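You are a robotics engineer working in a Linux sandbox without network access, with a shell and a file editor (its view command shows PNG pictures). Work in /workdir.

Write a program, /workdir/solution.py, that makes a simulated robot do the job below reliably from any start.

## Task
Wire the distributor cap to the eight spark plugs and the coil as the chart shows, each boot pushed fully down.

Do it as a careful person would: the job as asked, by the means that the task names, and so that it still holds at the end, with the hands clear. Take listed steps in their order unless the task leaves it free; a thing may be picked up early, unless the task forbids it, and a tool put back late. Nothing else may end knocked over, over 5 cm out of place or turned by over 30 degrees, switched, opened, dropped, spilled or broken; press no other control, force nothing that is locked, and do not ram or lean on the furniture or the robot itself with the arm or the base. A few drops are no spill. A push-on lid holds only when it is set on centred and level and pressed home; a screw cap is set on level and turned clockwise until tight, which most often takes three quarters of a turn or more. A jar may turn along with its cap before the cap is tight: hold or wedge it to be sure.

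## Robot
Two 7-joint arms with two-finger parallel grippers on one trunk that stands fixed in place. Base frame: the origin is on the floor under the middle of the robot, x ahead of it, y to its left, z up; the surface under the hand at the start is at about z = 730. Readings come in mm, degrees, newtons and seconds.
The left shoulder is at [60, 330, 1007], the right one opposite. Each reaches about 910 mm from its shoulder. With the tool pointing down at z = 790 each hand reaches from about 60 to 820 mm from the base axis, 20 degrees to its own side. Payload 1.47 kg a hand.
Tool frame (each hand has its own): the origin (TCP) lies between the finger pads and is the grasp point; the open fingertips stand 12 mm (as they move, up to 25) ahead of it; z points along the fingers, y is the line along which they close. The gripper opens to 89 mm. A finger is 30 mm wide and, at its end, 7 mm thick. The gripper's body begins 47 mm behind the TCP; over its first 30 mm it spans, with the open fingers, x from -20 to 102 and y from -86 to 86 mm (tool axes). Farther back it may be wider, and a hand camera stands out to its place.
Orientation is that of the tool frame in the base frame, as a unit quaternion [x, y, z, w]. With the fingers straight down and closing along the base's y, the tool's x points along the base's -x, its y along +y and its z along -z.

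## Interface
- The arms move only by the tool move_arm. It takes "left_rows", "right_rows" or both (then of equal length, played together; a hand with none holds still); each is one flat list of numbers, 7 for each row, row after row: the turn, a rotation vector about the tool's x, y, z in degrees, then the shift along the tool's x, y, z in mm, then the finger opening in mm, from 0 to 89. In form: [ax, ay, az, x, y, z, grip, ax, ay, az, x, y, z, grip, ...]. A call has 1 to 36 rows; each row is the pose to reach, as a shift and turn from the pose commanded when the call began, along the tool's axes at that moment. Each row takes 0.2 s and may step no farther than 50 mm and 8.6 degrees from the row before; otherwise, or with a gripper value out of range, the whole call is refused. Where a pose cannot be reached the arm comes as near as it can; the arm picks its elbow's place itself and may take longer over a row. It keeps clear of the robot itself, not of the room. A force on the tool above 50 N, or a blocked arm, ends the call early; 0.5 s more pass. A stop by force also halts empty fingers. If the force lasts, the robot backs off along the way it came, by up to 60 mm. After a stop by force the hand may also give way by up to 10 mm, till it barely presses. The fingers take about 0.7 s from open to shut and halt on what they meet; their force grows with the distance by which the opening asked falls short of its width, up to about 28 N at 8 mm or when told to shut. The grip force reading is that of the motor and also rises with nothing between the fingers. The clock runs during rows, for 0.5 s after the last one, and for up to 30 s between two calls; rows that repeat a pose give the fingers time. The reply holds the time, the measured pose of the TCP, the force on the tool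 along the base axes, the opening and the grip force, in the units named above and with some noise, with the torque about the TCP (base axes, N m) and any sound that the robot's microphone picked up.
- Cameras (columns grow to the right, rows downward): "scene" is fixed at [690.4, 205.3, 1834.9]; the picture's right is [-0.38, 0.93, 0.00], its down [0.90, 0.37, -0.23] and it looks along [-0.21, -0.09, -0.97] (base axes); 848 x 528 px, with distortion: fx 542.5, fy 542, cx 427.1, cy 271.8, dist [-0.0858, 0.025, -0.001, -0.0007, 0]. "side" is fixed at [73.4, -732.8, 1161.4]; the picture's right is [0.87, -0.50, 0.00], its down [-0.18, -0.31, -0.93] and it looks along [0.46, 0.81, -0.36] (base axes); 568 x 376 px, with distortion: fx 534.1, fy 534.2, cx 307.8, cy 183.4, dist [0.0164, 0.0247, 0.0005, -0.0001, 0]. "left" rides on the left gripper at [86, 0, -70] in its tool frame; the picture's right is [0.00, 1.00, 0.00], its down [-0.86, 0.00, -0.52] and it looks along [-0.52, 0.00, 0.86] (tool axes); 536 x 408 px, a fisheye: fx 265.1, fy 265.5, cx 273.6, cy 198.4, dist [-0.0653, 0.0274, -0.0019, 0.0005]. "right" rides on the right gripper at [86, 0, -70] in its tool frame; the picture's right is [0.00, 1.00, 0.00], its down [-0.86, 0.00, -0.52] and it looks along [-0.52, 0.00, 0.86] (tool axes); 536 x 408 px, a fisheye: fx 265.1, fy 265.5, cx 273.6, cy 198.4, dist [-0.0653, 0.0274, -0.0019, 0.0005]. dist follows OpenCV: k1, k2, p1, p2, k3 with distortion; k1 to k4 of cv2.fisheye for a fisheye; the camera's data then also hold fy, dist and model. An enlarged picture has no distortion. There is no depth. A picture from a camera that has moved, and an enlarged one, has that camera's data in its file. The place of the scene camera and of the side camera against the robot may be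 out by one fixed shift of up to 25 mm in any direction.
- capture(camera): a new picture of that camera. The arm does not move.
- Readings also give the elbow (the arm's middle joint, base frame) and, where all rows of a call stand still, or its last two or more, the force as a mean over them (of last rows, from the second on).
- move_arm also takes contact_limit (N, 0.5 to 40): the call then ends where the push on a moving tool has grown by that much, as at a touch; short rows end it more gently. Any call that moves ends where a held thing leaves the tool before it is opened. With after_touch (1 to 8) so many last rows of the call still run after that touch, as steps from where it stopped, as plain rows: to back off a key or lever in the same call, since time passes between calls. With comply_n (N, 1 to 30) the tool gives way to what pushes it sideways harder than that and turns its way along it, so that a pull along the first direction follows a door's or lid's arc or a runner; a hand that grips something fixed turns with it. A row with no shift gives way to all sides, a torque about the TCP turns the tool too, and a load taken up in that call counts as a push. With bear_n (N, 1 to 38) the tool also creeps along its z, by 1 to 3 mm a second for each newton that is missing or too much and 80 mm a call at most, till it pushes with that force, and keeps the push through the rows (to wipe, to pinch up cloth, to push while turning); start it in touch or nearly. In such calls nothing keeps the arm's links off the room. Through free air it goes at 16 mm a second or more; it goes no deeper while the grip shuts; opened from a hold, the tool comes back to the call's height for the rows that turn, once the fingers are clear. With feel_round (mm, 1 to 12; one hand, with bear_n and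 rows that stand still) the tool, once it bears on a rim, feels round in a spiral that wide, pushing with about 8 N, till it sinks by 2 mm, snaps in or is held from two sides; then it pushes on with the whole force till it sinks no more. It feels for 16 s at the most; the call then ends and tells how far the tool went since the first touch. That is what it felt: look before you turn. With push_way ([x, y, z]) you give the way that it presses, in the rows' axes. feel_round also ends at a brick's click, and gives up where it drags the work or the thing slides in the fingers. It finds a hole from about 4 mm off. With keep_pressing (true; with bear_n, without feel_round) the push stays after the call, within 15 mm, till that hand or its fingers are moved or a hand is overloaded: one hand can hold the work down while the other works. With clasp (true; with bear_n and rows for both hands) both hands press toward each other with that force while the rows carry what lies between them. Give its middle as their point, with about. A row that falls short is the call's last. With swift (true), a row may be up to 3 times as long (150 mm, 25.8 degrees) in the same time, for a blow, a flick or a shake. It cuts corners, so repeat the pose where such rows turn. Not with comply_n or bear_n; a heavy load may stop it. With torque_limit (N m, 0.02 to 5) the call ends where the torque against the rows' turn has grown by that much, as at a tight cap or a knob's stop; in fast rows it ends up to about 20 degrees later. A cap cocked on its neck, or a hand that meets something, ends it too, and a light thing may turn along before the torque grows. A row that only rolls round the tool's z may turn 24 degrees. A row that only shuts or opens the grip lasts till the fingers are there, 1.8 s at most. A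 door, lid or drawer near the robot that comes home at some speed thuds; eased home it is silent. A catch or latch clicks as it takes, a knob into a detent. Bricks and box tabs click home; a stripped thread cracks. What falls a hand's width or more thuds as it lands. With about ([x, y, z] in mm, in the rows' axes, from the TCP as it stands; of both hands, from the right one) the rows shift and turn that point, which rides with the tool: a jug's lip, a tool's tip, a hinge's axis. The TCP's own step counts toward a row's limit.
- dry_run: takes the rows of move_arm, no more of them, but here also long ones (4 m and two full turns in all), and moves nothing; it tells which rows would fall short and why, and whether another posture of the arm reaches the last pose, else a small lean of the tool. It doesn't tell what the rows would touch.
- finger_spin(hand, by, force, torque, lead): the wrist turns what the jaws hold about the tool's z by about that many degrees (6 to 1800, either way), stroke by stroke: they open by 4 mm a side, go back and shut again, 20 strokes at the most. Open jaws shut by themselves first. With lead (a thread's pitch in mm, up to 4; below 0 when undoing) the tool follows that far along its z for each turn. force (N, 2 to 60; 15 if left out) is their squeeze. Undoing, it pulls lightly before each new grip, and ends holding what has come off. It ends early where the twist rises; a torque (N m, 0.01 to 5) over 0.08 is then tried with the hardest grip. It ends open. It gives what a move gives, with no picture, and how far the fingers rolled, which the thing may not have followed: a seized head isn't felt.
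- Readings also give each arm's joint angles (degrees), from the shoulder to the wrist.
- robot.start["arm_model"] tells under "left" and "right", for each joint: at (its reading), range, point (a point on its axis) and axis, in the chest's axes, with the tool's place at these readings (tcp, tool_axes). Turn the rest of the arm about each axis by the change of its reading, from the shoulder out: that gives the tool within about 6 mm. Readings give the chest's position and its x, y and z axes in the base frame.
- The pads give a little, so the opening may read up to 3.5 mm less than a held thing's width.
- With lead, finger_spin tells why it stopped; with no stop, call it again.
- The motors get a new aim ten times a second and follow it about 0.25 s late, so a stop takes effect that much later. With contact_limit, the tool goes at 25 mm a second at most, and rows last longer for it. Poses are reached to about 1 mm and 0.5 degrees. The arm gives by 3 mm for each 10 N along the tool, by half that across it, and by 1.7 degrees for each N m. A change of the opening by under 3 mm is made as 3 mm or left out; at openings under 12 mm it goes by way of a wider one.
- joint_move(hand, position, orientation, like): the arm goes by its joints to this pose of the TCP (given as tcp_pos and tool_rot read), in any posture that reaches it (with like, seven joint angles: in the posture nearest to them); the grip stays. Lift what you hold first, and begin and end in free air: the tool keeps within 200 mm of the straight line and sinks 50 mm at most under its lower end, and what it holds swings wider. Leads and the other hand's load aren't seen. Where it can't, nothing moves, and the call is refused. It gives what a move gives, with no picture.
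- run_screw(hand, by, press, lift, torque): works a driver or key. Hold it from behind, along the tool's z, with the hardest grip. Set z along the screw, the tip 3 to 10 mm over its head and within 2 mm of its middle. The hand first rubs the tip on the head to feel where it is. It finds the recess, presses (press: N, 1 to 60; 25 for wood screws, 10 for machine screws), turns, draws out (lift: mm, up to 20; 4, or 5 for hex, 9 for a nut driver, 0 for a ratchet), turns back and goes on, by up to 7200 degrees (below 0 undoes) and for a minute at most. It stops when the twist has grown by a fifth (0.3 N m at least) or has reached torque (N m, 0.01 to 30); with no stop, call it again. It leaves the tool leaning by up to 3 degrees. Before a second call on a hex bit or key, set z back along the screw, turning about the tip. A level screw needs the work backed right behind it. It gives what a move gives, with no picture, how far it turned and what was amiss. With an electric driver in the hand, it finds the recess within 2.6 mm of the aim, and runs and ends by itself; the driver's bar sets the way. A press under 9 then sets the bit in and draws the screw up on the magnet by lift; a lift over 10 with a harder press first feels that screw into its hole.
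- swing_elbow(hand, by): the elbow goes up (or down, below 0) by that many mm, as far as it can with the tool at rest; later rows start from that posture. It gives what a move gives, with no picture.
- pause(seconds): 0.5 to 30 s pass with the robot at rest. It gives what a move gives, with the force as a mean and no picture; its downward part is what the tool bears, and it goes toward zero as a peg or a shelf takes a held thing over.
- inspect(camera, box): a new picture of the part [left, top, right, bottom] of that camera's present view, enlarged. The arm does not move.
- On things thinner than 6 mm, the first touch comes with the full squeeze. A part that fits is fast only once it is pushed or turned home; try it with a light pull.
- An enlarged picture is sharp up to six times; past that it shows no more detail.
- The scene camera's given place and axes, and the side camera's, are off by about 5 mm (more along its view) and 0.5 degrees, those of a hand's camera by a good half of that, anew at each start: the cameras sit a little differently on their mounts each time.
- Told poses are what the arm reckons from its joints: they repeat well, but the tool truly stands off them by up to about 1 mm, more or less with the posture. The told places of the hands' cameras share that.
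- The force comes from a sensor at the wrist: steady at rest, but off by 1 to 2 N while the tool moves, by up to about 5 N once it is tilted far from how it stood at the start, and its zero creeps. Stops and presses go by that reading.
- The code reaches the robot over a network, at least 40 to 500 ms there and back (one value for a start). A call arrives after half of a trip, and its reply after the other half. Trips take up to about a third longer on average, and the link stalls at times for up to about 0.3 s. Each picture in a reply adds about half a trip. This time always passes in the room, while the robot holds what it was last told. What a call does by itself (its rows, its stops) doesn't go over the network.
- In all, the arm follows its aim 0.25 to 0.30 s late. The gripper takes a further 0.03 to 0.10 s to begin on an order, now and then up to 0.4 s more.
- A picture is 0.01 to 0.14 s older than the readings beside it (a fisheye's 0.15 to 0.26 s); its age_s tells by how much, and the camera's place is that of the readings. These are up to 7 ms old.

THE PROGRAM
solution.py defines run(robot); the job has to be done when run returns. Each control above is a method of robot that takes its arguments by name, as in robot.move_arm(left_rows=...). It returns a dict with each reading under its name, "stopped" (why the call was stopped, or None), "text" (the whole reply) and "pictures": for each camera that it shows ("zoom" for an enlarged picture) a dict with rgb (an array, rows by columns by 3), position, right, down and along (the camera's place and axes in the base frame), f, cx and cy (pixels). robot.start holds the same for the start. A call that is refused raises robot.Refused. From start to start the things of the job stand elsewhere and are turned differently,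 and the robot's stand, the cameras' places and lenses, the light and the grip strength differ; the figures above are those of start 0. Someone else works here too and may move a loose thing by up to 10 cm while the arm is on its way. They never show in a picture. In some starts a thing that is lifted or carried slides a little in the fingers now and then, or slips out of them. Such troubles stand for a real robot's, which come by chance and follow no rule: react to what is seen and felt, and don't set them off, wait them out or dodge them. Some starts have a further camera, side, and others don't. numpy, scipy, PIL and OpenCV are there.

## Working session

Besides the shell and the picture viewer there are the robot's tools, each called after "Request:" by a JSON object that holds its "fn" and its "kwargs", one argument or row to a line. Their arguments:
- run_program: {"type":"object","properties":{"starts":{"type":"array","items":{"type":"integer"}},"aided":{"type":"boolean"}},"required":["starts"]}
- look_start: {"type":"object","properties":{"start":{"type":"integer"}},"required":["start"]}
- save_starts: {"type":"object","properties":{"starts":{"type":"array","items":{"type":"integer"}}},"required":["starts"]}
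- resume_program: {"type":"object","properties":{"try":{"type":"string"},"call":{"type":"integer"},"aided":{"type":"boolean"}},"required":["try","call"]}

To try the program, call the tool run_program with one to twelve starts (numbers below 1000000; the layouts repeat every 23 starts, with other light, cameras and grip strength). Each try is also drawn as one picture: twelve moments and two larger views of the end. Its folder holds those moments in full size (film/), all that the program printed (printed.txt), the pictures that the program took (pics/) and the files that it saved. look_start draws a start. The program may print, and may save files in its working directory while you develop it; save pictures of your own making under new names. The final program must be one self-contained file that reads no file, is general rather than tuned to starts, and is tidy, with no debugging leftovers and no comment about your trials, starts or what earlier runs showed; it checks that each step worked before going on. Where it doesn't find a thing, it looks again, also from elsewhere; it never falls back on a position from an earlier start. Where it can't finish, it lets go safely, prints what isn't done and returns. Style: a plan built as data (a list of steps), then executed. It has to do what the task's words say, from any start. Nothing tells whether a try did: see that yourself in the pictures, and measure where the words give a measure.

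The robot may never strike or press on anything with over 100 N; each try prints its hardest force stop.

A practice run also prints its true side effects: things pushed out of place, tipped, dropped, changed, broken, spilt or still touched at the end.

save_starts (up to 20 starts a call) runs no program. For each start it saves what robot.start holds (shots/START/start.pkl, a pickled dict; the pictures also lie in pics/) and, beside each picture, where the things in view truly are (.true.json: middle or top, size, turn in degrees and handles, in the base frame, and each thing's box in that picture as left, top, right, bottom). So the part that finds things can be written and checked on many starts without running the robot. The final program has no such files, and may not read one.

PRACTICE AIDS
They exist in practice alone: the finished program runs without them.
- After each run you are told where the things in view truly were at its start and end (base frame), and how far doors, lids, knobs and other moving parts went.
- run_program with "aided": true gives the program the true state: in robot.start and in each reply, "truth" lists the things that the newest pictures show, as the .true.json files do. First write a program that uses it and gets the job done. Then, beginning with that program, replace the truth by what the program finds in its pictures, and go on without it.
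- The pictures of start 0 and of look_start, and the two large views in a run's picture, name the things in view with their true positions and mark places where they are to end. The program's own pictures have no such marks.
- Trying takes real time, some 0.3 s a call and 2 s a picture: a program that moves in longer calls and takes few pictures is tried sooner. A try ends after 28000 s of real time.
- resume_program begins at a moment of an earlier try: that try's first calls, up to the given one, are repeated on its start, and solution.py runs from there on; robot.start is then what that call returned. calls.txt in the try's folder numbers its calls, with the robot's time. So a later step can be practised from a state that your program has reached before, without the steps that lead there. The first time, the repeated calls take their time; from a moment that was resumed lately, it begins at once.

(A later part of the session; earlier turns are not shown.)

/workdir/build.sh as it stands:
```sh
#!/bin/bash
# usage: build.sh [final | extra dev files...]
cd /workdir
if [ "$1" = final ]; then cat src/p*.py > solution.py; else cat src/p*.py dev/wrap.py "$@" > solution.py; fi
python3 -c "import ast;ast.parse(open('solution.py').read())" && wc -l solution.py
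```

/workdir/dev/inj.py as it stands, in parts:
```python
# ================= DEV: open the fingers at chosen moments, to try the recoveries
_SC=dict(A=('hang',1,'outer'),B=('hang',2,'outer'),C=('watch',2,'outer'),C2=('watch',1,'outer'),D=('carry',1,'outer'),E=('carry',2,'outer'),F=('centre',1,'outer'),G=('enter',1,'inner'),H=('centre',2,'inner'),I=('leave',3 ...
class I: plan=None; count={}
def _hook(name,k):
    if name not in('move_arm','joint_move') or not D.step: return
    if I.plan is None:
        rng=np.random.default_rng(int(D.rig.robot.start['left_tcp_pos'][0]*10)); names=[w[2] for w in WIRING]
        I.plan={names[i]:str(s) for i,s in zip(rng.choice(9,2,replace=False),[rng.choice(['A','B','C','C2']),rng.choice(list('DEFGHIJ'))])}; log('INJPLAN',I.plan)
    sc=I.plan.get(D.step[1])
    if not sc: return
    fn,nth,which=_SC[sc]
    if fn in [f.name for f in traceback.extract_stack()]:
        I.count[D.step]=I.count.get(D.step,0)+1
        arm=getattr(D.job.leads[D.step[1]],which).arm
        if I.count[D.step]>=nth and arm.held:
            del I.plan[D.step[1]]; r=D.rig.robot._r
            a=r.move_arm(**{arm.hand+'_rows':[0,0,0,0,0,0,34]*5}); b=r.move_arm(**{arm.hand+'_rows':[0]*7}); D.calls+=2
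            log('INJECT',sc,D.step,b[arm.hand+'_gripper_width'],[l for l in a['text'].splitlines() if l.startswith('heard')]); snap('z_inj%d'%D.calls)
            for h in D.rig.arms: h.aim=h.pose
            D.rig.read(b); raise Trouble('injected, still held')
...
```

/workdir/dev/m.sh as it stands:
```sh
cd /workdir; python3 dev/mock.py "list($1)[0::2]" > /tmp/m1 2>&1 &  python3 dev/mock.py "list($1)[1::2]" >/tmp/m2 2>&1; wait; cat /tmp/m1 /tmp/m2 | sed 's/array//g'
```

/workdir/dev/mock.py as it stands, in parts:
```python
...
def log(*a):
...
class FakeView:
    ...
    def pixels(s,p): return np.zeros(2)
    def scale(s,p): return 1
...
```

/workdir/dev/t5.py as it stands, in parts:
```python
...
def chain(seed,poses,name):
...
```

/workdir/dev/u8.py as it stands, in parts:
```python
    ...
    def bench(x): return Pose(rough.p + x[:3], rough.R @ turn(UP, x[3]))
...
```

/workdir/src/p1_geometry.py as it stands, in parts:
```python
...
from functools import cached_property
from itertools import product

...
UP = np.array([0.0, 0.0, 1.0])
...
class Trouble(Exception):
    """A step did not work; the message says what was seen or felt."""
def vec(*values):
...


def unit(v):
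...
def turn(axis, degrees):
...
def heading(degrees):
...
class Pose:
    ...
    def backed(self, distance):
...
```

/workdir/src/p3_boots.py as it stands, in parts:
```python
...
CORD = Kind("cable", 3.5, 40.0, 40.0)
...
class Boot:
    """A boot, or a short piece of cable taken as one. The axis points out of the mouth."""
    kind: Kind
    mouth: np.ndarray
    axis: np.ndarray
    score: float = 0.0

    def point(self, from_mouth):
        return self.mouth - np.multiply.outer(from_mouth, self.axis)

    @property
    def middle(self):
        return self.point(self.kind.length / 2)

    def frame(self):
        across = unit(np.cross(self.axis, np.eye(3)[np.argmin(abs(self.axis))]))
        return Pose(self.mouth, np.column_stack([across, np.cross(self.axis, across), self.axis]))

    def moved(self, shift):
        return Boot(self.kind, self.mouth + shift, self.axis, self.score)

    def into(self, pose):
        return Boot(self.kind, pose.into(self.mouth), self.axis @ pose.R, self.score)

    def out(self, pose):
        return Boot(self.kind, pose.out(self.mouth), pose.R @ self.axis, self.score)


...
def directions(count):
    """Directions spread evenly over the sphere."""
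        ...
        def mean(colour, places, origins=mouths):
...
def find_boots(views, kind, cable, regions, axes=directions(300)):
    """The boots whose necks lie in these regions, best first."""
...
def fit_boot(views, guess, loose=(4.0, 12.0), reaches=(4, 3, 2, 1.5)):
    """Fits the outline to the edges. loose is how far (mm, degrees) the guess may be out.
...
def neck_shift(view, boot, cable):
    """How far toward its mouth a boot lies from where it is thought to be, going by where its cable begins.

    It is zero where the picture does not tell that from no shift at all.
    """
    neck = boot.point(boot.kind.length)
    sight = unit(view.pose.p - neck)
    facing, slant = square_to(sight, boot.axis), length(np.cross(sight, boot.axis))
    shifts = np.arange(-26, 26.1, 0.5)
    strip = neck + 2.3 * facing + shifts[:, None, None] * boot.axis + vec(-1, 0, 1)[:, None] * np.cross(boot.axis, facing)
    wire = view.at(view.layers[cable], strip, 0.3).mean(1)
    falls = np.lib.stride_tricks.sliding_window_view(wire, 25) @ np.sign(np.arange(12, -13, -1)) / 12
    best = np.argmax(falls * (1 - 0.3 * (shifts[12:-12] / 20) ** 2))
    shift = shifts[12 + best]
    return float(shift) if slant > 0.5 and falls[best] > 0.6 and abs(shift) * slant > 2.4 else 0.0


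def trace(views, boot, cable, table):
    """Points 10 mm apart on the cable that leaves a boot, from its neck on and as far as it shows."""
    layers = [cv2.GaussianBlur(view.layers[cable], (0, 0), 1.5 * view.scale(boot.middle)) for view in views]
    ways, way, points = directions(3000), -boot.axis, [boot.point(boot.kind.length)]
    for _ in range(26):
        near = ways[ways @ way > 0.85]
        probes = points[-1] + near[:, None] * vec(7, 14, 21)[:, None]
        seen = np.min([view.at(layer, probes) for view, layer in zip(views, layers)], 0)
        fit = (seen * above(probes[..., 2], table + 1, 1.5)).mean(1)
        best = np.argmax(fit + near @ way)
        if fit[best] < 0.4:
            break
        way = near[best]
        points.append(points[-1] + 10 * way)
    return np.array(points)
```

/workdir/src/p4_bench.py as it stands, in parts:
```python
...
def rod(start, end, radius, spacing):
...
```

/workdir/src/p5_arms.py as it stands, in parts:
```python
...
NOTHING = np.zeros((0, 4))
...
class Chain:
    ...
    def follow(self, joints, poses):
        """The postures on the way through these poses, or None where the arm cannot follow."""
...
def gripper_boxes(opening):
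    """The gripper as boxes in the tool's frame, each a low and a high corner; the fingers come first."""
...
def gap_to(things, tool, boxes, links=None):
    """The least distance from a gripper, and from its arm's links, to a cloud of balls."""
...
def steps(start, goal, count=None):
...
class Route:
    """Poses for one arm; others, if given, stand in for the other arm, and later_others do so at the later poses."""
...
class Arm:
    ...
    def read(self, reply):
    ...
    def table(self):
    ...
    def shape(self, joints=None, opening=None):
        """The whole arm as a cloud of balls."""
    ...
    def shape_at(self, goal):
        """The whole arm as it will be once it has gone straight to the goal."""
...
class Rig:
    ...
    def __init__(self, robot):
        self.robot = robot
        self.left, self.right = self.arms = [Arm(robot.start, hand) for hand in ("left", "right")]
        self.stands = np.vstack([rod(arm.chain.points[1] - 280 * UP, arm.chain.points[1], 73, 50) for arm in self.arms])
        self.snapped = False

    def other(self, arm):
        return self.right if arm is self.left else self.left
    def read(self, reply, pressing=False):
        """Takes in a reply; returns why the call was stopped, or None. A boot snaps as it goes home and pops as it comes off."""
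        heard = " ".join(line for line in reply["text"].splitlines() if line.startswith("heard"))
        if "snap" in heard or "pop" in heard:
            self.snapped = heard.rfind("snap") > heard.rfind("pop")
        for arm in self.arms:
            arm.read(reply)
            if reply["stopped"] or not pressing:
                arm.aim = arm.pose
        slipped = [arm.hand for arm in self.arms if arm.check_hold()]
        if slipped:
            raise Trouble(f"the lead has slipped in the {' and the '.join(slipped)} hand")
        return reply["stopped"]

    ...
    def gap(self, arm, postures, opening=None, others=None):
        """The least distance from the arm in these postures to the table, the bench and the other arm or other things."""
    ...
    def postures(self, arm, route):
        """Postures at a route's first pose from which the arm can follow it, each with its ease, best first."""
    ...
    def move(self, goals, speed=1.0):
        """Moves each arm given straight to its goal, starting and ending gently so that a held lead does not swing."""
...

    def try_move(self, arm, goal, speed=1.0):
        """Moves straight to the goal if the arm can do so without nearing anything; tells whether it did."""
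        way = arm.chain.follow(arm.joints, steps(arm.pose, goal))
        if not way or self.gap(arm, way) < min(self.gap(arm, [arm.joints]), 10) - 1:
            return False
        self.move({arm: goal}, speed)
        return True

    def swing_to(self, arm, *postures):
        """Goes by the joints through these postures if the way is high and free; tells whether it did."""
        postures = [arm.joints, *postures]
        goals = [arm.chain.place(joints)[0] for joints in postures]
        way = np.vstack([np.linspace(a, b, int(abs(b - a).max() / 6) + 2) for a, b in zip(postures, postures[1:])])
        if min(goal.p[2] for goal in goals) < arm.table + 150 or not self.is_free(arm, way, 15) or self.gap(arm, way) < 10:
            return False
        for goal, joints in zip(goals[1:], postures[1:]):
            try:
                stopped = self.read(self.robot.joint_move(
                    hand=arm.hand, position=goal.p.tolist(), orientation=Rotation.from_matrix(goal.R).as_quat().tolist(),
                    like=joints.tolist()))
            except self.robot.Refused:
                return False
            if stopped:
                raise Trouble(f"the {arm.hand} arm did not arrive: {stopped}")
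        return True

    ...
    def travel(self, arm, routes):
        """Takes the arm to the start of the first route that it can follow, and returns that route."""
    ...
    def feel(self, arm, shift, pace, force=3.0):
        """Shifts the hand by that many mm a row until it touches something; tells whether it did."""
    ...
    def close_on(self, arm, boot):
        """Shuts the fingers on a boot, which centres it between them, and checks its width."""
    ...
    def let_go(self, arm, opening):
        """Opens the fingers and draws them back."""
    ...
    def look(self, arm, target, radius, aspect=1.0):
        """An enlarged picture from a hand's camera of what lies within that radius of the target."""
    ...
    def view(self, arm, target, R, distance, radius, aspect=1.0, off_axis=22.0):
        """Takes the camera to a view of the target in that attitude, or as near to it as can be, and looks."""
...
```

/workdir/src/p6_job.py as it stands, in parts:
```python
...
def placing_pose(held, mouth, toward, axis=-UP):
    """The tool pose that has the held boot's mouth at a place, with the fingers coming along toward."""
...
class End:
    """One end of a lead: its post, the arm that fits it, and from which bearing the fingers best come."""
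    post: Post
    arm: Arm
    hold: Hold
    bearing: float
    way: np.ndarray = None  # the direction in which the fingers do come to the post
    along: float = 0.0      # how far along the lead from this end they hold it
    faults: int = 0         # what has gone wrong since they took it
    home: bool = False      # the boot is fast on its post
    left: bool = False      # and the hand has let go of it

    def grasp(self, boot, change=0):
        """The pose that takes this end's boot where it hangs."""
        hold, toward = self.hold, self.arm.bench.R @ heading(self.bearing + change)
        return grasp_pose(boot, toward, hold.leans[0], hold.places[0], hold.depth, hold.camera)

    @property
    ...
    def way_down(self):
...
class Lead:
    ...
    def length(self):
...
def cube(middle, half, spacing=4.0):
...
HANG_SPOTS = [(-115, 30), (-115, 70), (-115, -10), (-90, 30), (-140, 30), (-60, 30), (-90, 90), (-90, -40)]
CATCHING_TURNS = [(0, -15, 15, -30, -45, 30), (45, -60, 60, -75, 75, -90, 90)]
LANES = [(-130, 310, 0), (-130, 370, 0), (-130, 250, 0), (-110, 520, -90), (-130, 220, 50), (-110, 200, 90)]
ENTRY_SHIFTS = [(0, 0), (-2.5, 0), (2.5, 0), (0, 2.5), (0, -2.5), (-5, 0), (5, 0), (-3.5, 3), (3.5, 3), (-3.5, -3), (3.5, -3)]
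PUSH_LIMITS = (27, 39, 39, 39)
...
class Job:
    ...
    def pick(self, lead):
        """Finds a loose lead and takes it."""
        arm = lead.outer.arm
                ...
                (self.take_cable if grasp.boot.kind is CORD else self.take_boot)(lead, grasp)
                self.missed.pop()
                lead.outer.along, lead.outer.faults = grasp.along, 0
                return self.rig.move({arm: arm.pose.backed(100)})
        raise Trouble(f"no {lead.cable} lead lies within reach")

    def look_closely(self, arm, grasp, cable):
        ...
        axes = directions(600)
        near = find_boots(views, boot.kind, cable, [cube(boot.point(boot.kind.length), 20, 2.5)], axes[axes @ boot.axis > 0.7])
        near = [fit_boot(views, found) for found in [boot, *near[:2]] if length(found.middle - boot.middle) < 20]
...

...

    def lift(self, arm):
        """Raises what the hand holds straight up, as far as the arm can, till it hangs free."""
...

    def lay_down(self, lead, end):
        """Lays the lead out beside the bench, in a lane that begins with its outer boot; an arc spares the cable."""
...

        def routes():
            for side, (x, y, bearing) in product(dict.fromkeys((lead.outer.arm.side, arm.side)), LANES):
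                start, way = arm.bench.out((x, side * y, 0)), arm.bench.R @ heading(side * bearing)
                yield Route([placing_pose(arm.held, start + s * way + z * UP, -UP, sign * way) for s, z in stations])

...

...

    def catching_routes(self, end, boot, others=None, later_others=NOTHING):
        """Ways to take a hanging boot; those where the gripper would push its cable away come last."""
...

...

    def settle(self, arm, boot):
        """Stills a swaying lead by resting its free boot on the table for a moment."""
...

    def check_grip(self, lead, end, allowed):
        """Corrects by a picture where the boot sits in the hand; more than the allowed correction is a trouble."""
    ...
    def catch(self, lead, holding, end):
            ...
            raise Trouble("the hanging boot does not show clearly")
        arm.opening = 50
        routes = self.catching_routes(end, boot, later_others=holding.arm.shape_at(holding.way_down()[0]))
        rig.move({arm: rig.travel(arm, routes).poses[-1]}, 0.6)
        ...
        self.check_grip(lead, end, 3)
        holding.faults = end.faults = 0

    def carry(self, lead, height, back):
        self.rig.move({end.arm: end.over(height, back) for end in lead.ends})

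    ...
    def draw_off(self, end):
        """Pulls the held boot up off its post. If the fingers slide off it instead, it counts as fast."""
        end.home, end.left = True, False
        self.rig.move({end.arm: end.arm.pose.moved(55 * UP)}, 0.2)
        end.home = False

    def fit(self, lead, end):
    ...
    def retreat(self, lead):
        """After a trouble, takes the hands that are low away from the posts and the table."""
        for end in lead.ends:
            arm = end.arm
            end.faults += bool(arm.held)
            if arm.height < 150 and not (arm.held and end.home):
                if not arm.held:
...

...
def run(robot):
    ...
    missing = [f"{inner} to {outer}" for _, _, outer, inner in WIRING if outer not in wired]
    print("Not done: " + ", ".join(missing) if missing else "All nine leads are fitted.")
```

View /workdir/v/a.png

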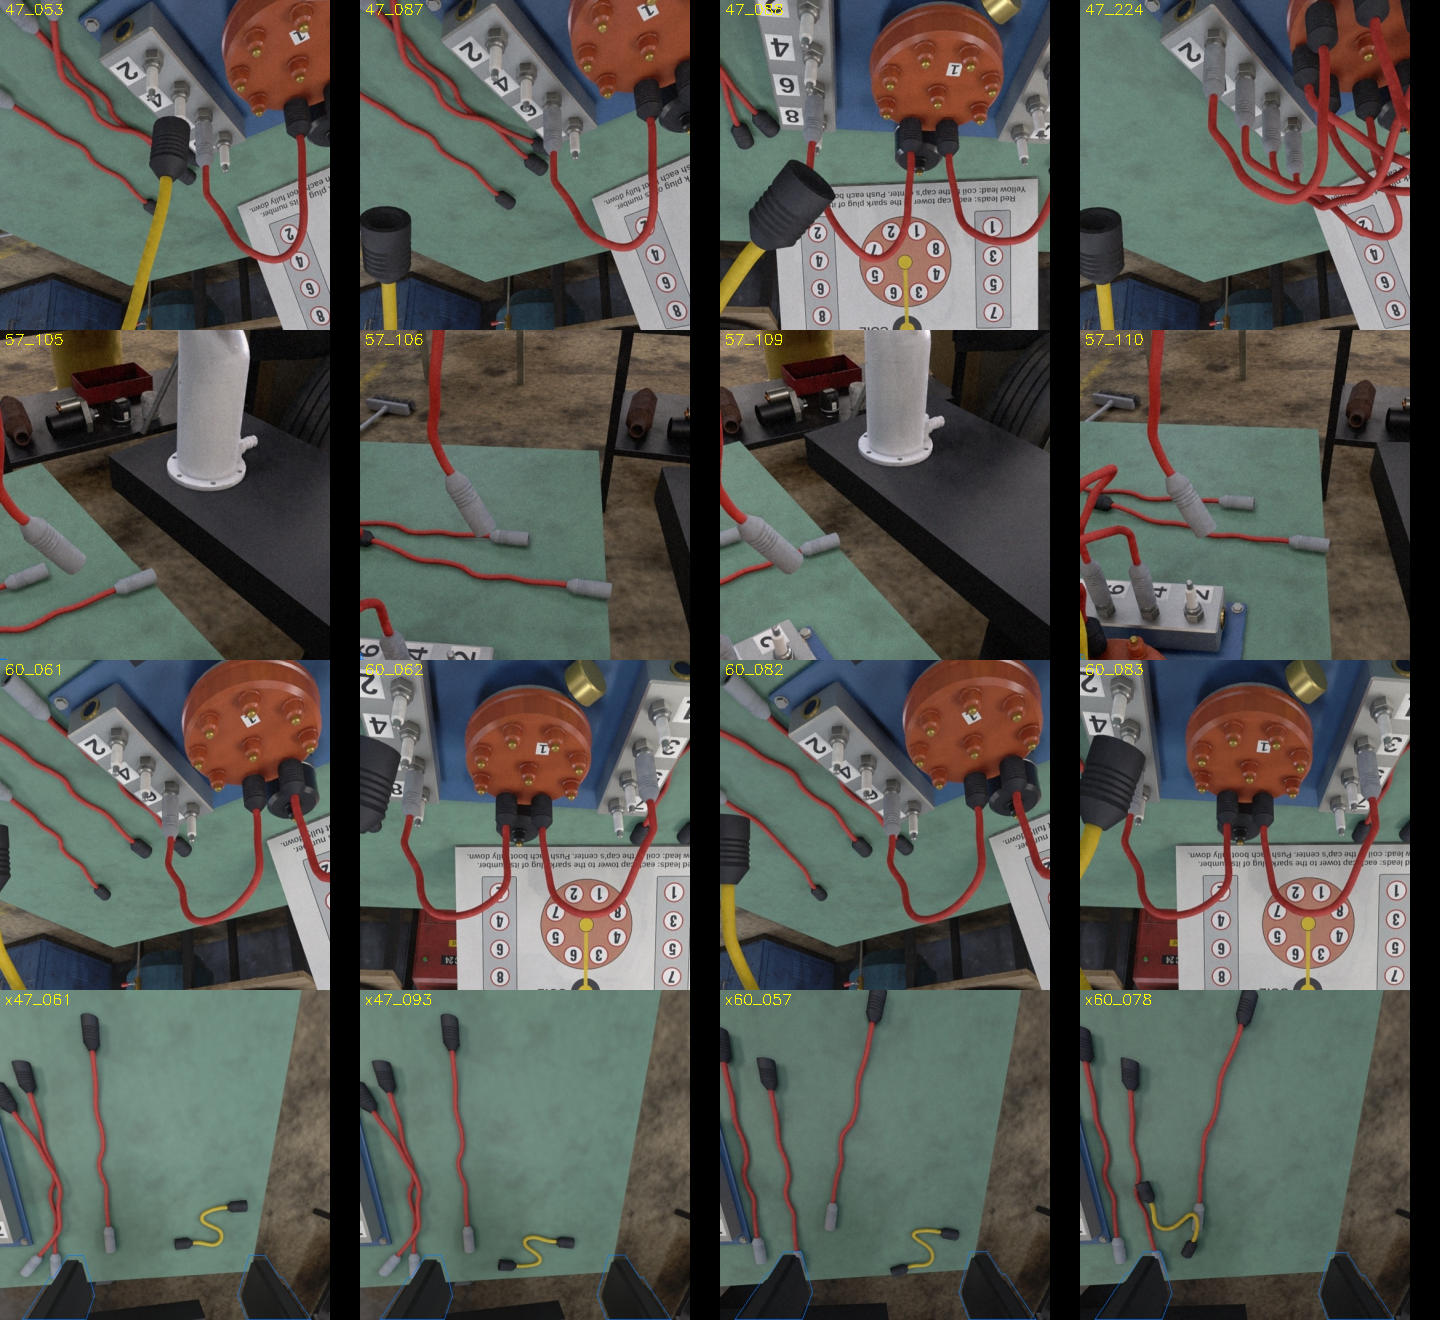

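```bash
cd /workdir && cp -r src /workdir/dev/src_017 && python3 - <<'E'
def sub(s,a,b):
    assert s.count(a)==1,(s.count(a),a); return s.replace(a,b)
def between(s,a,b,new):
    i=s.index(a); j=s.index(b,i); return s[:i]+new+s[j:]
p='src/p3_boots.py'; s=open(p).read()
s=sub(s,'''    def frame(self):
''','''    @property
    def neck(self):
        return self.point(self.kind.length)

    def frame(self):
''')
s=sub(s,"    neck = boot.point(boot.kind.length)\n    sight = unit(view.pose.p - neck)","    sight = unit(view.pose.p - boot.neck)")
s=sub(s,"strip = neck + 2.3","strip = boot.neck + 2.3")
s=sub(s,"[boot.point(boot.kind.length)]","[boot.neck]")
open(p,'w').write(s)

p='src/p5_arms.py'; s=open(p).read()
s=between(s,"    def try_move(","    def swing_to(",'''    def can_move(self, arm, goal):
        """Whether the arm can go straight to the goal without nearing anything."""
        way = arm.chain.follow(arm.joints, steps(arm.pose, goal))
        return bool(way) and self.gap(arm, way) >= min(self.gap(arm, [arm.joints]), 10) - 1

    def try_move(self, arm, goal, speed=1.0):
        """Moves straight to the goal if the arm can; tells whether it did."""
        free = self.can_move(arm, goal)
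        if free:
            self.move({arm: goal}, speed)
        return free

''')
s=sub(s,"        self.snapped = False\n","        self.snapped = False\n        self.pops = 0\n")
s=sub(s,'''heard.rfind("pop")
''','''heard.rfind("pop")
            self.pops += heard.count("pop")
''')
open(p,'w').write(s)

p='src/p6_job.py'; s=open(p).read()
s=sub(s,"    home: bool = False ","    dangling: Boot = None   # how the other end was last seen to hang, in this hand's frame\n    home: bool = False ")
s=between(s,"CATCHING_TURNS =","ENTRY_SHIFTS",'''HANG_TURNS = (0, 35, -35, 70, -70)
CATCHING_TURNS = [(0, -15, 15, -30, -45, 30), (45, -60, 60, -75, 75)]
LANES = [(45, 310, 0), (45, 370, 0), (45, 250, 0), (-100, 345, -90), (-15, 355, 50), (-100, 375, 90)]
''')
s=sub(s,'''                self.missed.pop()
                lead.outer.along, lead.outer.faults = grasp.along, 0
                return self.rig.move({arm: arm.pose.backed(100)})
''','''                lead.outer.taken(grasp.along)
                self.draw_up(arm, arm.pose.backed(100))
                self.missed.pop()
                return
''')
s=sub(s,'''    @property
    def held(self):
        """How the boot''','''    def taken(self, along=0.0):
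        self.along, self.faults, self.dangling = along, 0, None

    @property
    def held(self):
        """How the boot''')
s=sub(s,"[cube(boot.point(boot.kind.length), 20, 2.5)]","[cube(boot.neck, 20, 2.5)]")
s=between(s,"    def lift(","    def lay_down(",'''    def draw_up(self, arm, goal):
        """Draws the held lead up; if it is caught on something, puts it back and lets go."""
        start = arm.pose
        if self.rig.feel(arm, goal.p - start.p, 5, 10):
            self.rig.move({arm: start})
            self.rig.let_go(arm, 2 * arm.held.kind.radius + 16)
            raise Trouble("the lead is caught on something")

    def lift(self, arm):
        """Raises what the hand holds straight up, as far as the arm can, till it hangs free."""
        for height in (400, 340, 280, 220):
            goal = arm.pose.moved((height - arm.height) * UP)
            if height > arm.height + 20 and self.rig.can_move(arm, goal):
                return self.draw_up(arm, goal)

''')
s=sub(s,'''                start, way = arm.bench.out((x, side * y, 0)), arm.bench.R @ heading(side * bearing)
''','''                way = arm.bench.R @ heading(side * bearing)
                start = arm.bench.out((x, side * y, 0)) - (ahead + behind) / 2 * way
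''')
s=between(s,"    def catching_routes(","    def settle(",'''    def catching_routes(self, end, boot, others=None, later_others=(NOTHING,)):
        """Ways to take a hanging boot from those sides where the gripper does not push its cable away."""
        bend = boot.neck - 14 * boot.axis
        cable = rod(bend, bend + 130 * UP, CORD.radius, 5)
        for changes, later in product(CATCHING_TURNS, later_others):
            for grasp in (end.grasp(boot, change * end.arm.side) for change in changes):
                if gap_to(cable, grasp, gripper_boxes(50)) > -2:
                    yield Route([grasp.backed(70), grasp], end.way_down(), 2 * boot.kind.radius, others, later)

    def hang(self, lead, end, free):
        """Holds the lead by one end so that the other hand can take the free one; returns how that should hang."""
        rig, arm = self.rig, end.arm
        inward = -arm.side * arm.bench.R[:, 1]
        axis = -UP * heading(40)[0] - inward * heading(40)[1]
        tipped = placing_pose(arm.held, arm.held.kind.length * axis, arm.bench.R @ heading(end.bearing), axis)
        sag = 97 * inward - (lead.length - 70 + free.post.kind.length) * UP
        dangling = end.dangling or Boot(free.post.kind, sag, -UP).into(tipped)

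        def holding(x, y, yaw=0):
            R = turn(UP, yaw) @ tipped.R
            return Pose(arm.bench.out((x, arm.side * y, 260)) - R @ dangling.neck, R)

        def routes():
            for yaw, (x, y) in product(HANG_TURNS, np.roll(HANG_SPOTS, -end.faults, 0)):
                pose = holding(x, y - 0.6 * arm.side * arm.bench.out((x, 0, 0))[1], yaw)
                route = Route([pose], end.way_down(), 2 * end.post.kind.radius)
                for _, joints in rig.postures(arm, route)[:1]:
                    ways = self.catching_routes(free, dangling.out(pose), arm.shape(joints))
                    if any(rig.postures(free.arm, way) for way in islice(ways, 6)):
                        yield route

        if arm.height < 200 and arm.side * arm.bench.into(arm.pose.p)[1] > 180:
            rig.travel(arm, [Route([holding(x, y)]) for x, y in product((-115, -60, -170, 0), (220, 170, 120))])
        elif arm.height < 300:
            self.lift(arm)
        rig.travel(arm, routes())
        return dangling.out(arm.pose)

    def watch(self, lead, end, expected):
        """The hanging boot as the camera of the arm that is to take it finds it, and whether it hangs still."""
        rig, arm, axes = self.rig, end.arm, directions(400)
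        R = end.grasp(Boot(expected.kind, expected.mouth, -UP)).R

        def views_of(boot, yaws, distance, radius):
            return [rig.view(arm, boot.middle, turn(UP, yaw * arm.side) @ R, distance, radius) for yaw in yaws]

        for distance, reach, droop in ((250, 60, 0.6), (350, 120, 0.1)):
            views = views_of(expected, (-35, 5), distance, 1.4 * reach)
            found = find_boots(views, expected.kind, lead.cable, [cube(expected.neck, reach)], axes[axes[:, 2] < -droop])
            found = [boot for boot in found if boot.axis[2] < -droop and length(boot.middle - rig.other(arm).pose.p) > 60]
            if found:
                break
        else:
            return Boot(expected.kind, expected.mouth, expected.axis), False
        boot = fit_boot(views, found[0])
        views = views_of(boot, (12, -28), 200, 40)
        again = rig.look(arm, boot.middle, 40)
        boot = fit_boot(views, fit_boot(views, boot))
        before, after = (again.pixels(fit_boot([view], boot).middle) for view in (views[-1], again))
        return boot, boot.score > 0.62 and length(after - before) < 1.2 * again.scale(boot.middle)

''')
s=between(s,"        arm.opening = 50\n","    def carry(",'''        holding.dangling = boot.into(holding.arm.pose)
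        arm.opening = 50
        routes = self.catching_routes(end, boot, later_others=(holding.arm.shape_at(holding.way_down()[0]), NOTHING))
        rig.move({arm: rig.travel(arm, routes).poses[-1]}, 0.6)
        rig.close_on(arm, boot)
        lead.caught = end, {hand: hand.pose for hand in rig.arms}
        end.taken()
        self.check_grip(lead, end, 3)
        holding.taken()

''')
s=sub(s,"        end.faults = 0\n        self.draw_off(end)","        end.taken()\n        self.draw_off(end)")
s=sub(s,'''        end.home, end.left = True, False
        self.rig.move({end.arm: end.arm.pose.moved(55 * UP)}, 0.2)
        end.home = False
''','''        rig, pops = self.rig, self.rig.pops
        end.home, end.left = True, False
        try:
            rig.move({end.arm: end.arm.pose.moved(55 * UP)}, 0.2)
            end.home = False
        finally:
            end.home, rig.pops = end.home and rig.pops == pops, pops
''')
s=sub(s,'''        """After a trouble, takes the hands that are low away from the posts and the table."""
        for end in lead.ends:
            arm = end.arm
            end.faults += bool(arm.held)
            if arm.height < 150''','''        """After a trouble, frees a hand that is left with a bare cable, and takes low hands away from the posts and the table."""
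        for end in lead.ends:
            arm = end.arm
            end.faults += bool(arm.held)
            if arm.held and arm.held.kind is CORD and (self.rig.other(arm).held or lead.inner.home):
                self.rig.let_go(arm, 2 * end.post.kind.radius + 12)
            elif arm.height < 150''')
s=sub(s,'''    print("Not done: "''','''    if job.rig.pops:
        missing.append("a boot that was heard to come off again")
    print("Not done: "''')
open(p,'w').write(s)
p='src/p1_geometry.py'; s=open(p).read(); s=sub(s,"from itertools import product","from itertools import islice, product"); open(p,'w').write(s)
E
grep -n "def find_boots" -A6 dev/mock.py | cut -c1-200
```

```text
84:    def find_boots(views,kind,cable,places,axes=None,most=8):
85-        places=np.vstack(places)
86-        m=E.into(places.mean(0)); size=np.ptp(places,axis=0)
87-        if m[2]>150: 
88-            a=unit(vec(*rng.normal(size=2)*.1,-1)); return [Boot(kind,places.mean(0)+rng.uniform(-15,15,3)+kind.length*a,a,1)]
89-        if size.max()>100:
90-            Y=rng.uniform(185,430) if cable=='red' else rng.uniform(380,530); X=rng.uniform(-150,20) if Y>200 else rng.uniform(-150,-90); a=heading(180+rng.uniform(-20,20)*(Y>230))
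```

```bash
cd /workdir && sed -i 's/        holding.taken()/        holding.faults = 0/' src/p6_job.py && python3 - <<'E'
p='dev/mock.py'; s=open(p).read()
s=s.replace('''            a=unit(vec(*rng.normal(size=2)*.1,-1)); return [Boot(kind,places.mean(0)+rng.uniform(-15,15,3)+kind.length*a,a,1)]
''','''            h=[a for a in rig.arms if a.held][0]
            if st.get('h') is not h.held:
                bent=rng.random()<ENV('BENT'); t=rng.normal(size=2)*(.45 if bent else .04); a=unit(vec(*t,-1))
                st['h']=h.held; st['d']=Boot(kind,places.mean(0)+rng.uniform(-15,15,3)*(3 if bent else 1)+kind.length*a,a,1).into(h.pose); log('dangle',a)
            return [st['d'].out(h.pose)]
''')
open(p,'w').write(s)
E
time BENT=1 bash dev/m.sh "range(8,14)"
```

```text
8 [461. 166.] -6 done 9 t 927 calls 426 jm 54 ['ha1', 'ha1'] pics 167 minmargin 0 mingap 18 ['fit_inner', 'carry', ['red', 'plug 5', 'tower 5']] cpu 104 {'lay_down': 1}   {"['tower 1'] catch: right arm finds no free way": 5, "['tower 2'] catch: left arm finds no free way": 1}
10 [549. -52.] 11 done 9 t 779 calls 374 jm 43 ['hae'] pics 142 minmargin 7 mingap 24  cpu 61    {"['centre'] catch: left arm finds no free way": 1, "['tower 8'] catch: left arm finds no free way": 1}
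12 [450. 155.] -10 done 9 t 925 calls 431 jm 46 [] pics 162 minmargin 4 mingap 17 ['watch', 'views_of', ['red', 'plug 1', 'tower 1']] cpu 190 {'lay_down': 2}   {"['tower 5'] catch: right arm finds no free way": 1, "['tower 5'] catch: left arm finds no free way": 3, "['tower 7'] catch: right arm finds no free way": 2, "['tower 7'] catch: left arm finds no free way": 3, "['tower 2'] catch: left arm finds no free way": 1}
9 [537. -30.] 3 done 9 t 769 calls 369 jm 41 [] pics 139 minmargin 9 mingap 19 ['watch', 'views_of', ['red', 'plug 2', 'tower 2']] cpu 45    {"['tower 8'] catch: left arm finds no free way": 1}
11 [433.  30.] 3 done 9 t 766 calls 366 jm 34 [] pics 137 minmargin 8 mingap 11 ['wire', 'catch', ['red', 'plug 5', 'tower 5']] cpu 41    {"['tower 2'] catch: left arm finds no free way": 1}
13 [536. 129.] 10 done 9 t 750 calls 366 jm 37 [] pics 137 minmargin 12 mingap 26  cpu 43    {"['tower 3'] catch: right arm finds no free way": 1}
real	5m55.793s
user	8m3.156s
sys	0m0.430s
```

```bash
cd /workdir && time SLIP=.04 CORD=.3 SWAY=.3 NOSNAP=.5 N=6 bash dev/m.sh "range(8,14)" | cut -c1-400; python3 - <<'E'
p='dev/inj.py'; s=open(p).read()
s=s.replace("J=('centre',7,'outer'))","J=('enter',11,'outer'),K=('carry',2,'inner'),L=('fit',1,'inner'),M=('fit',1,'outer'))")
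a=s.index("        I.plan={names"); b=s.index("; log('INJPLAN'")
s=s[:a]+"        I.plan={names[i]:str(rng.choice(list('EFIJKLM'))) for i in [2,*rng.choice([0,1,3,4,5,6,7,8],2,replace=False)]}"+s[b:]
open(p,'w').write(s)
E
./build.sh dev/inj.py
```

```text
8 [461. 166.] -6 done 6 t 870 calls 406 jm 44 ['ha3', 'ha5', 'ha7'] pics 145 minmargin 15 mingap 21  cpu 38 {'pull_off': 1, 'lay_down': 1}   {"['tower 3'] fit_inner: boot does not snap home on tower 3": 1}
10 [549. -52.] 11 done 6 t 782 calls 373 jm 34 [] pics 146 minmargin 2 mingap 19 ['watch', 'views_of', ['yellow', 'coil', 'centre']] cpu 34    {"['tower 5'] fit_inner: boot does not snap home on tower 5": 1}
12 [450. 155.] -10 done 6 t 936 calls 442 jm 43 ['ha3'] pics 160 minmargin 9 mingap 20 ['watch', 'views_of', ['yellow', 'coil', 'centre']] cpu 44 {'pull_off': 4}   
9 [537. -30.] 3 done 6 t 973 calls 452 jm 40 [] pics 161 minmargin 10 mingap 32  cpu 45 {'lay_down': 3, 'pull_off': 1}   {"['centre'] fit_inner: boot does not snap home on centre": 1}
11 [433.  30.] 3 done 6 t 1388 calls 566 jm 63 [] pics 224 minmargin 3 mingap 33  cpu 68 {'pull_off': 2}   {"['tower 4'] fit_inner: boot does not snap home on tower 4": 1}
13 [536. 129.] 10 done 6 t 795 calls 387 jm 30 [] pics 140 minmargin 5 mingap 24  cpu 29 {'lay_down': 2}   {"['tower 5'] fit: boot does not snap home on plug 5": 1, "['tower 4'] fit_inner: boot does not snap home on tower 4": 1}
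1949 solution.py
real	2m23.480s
user	4m18.128s
sys	0m0.406s
```

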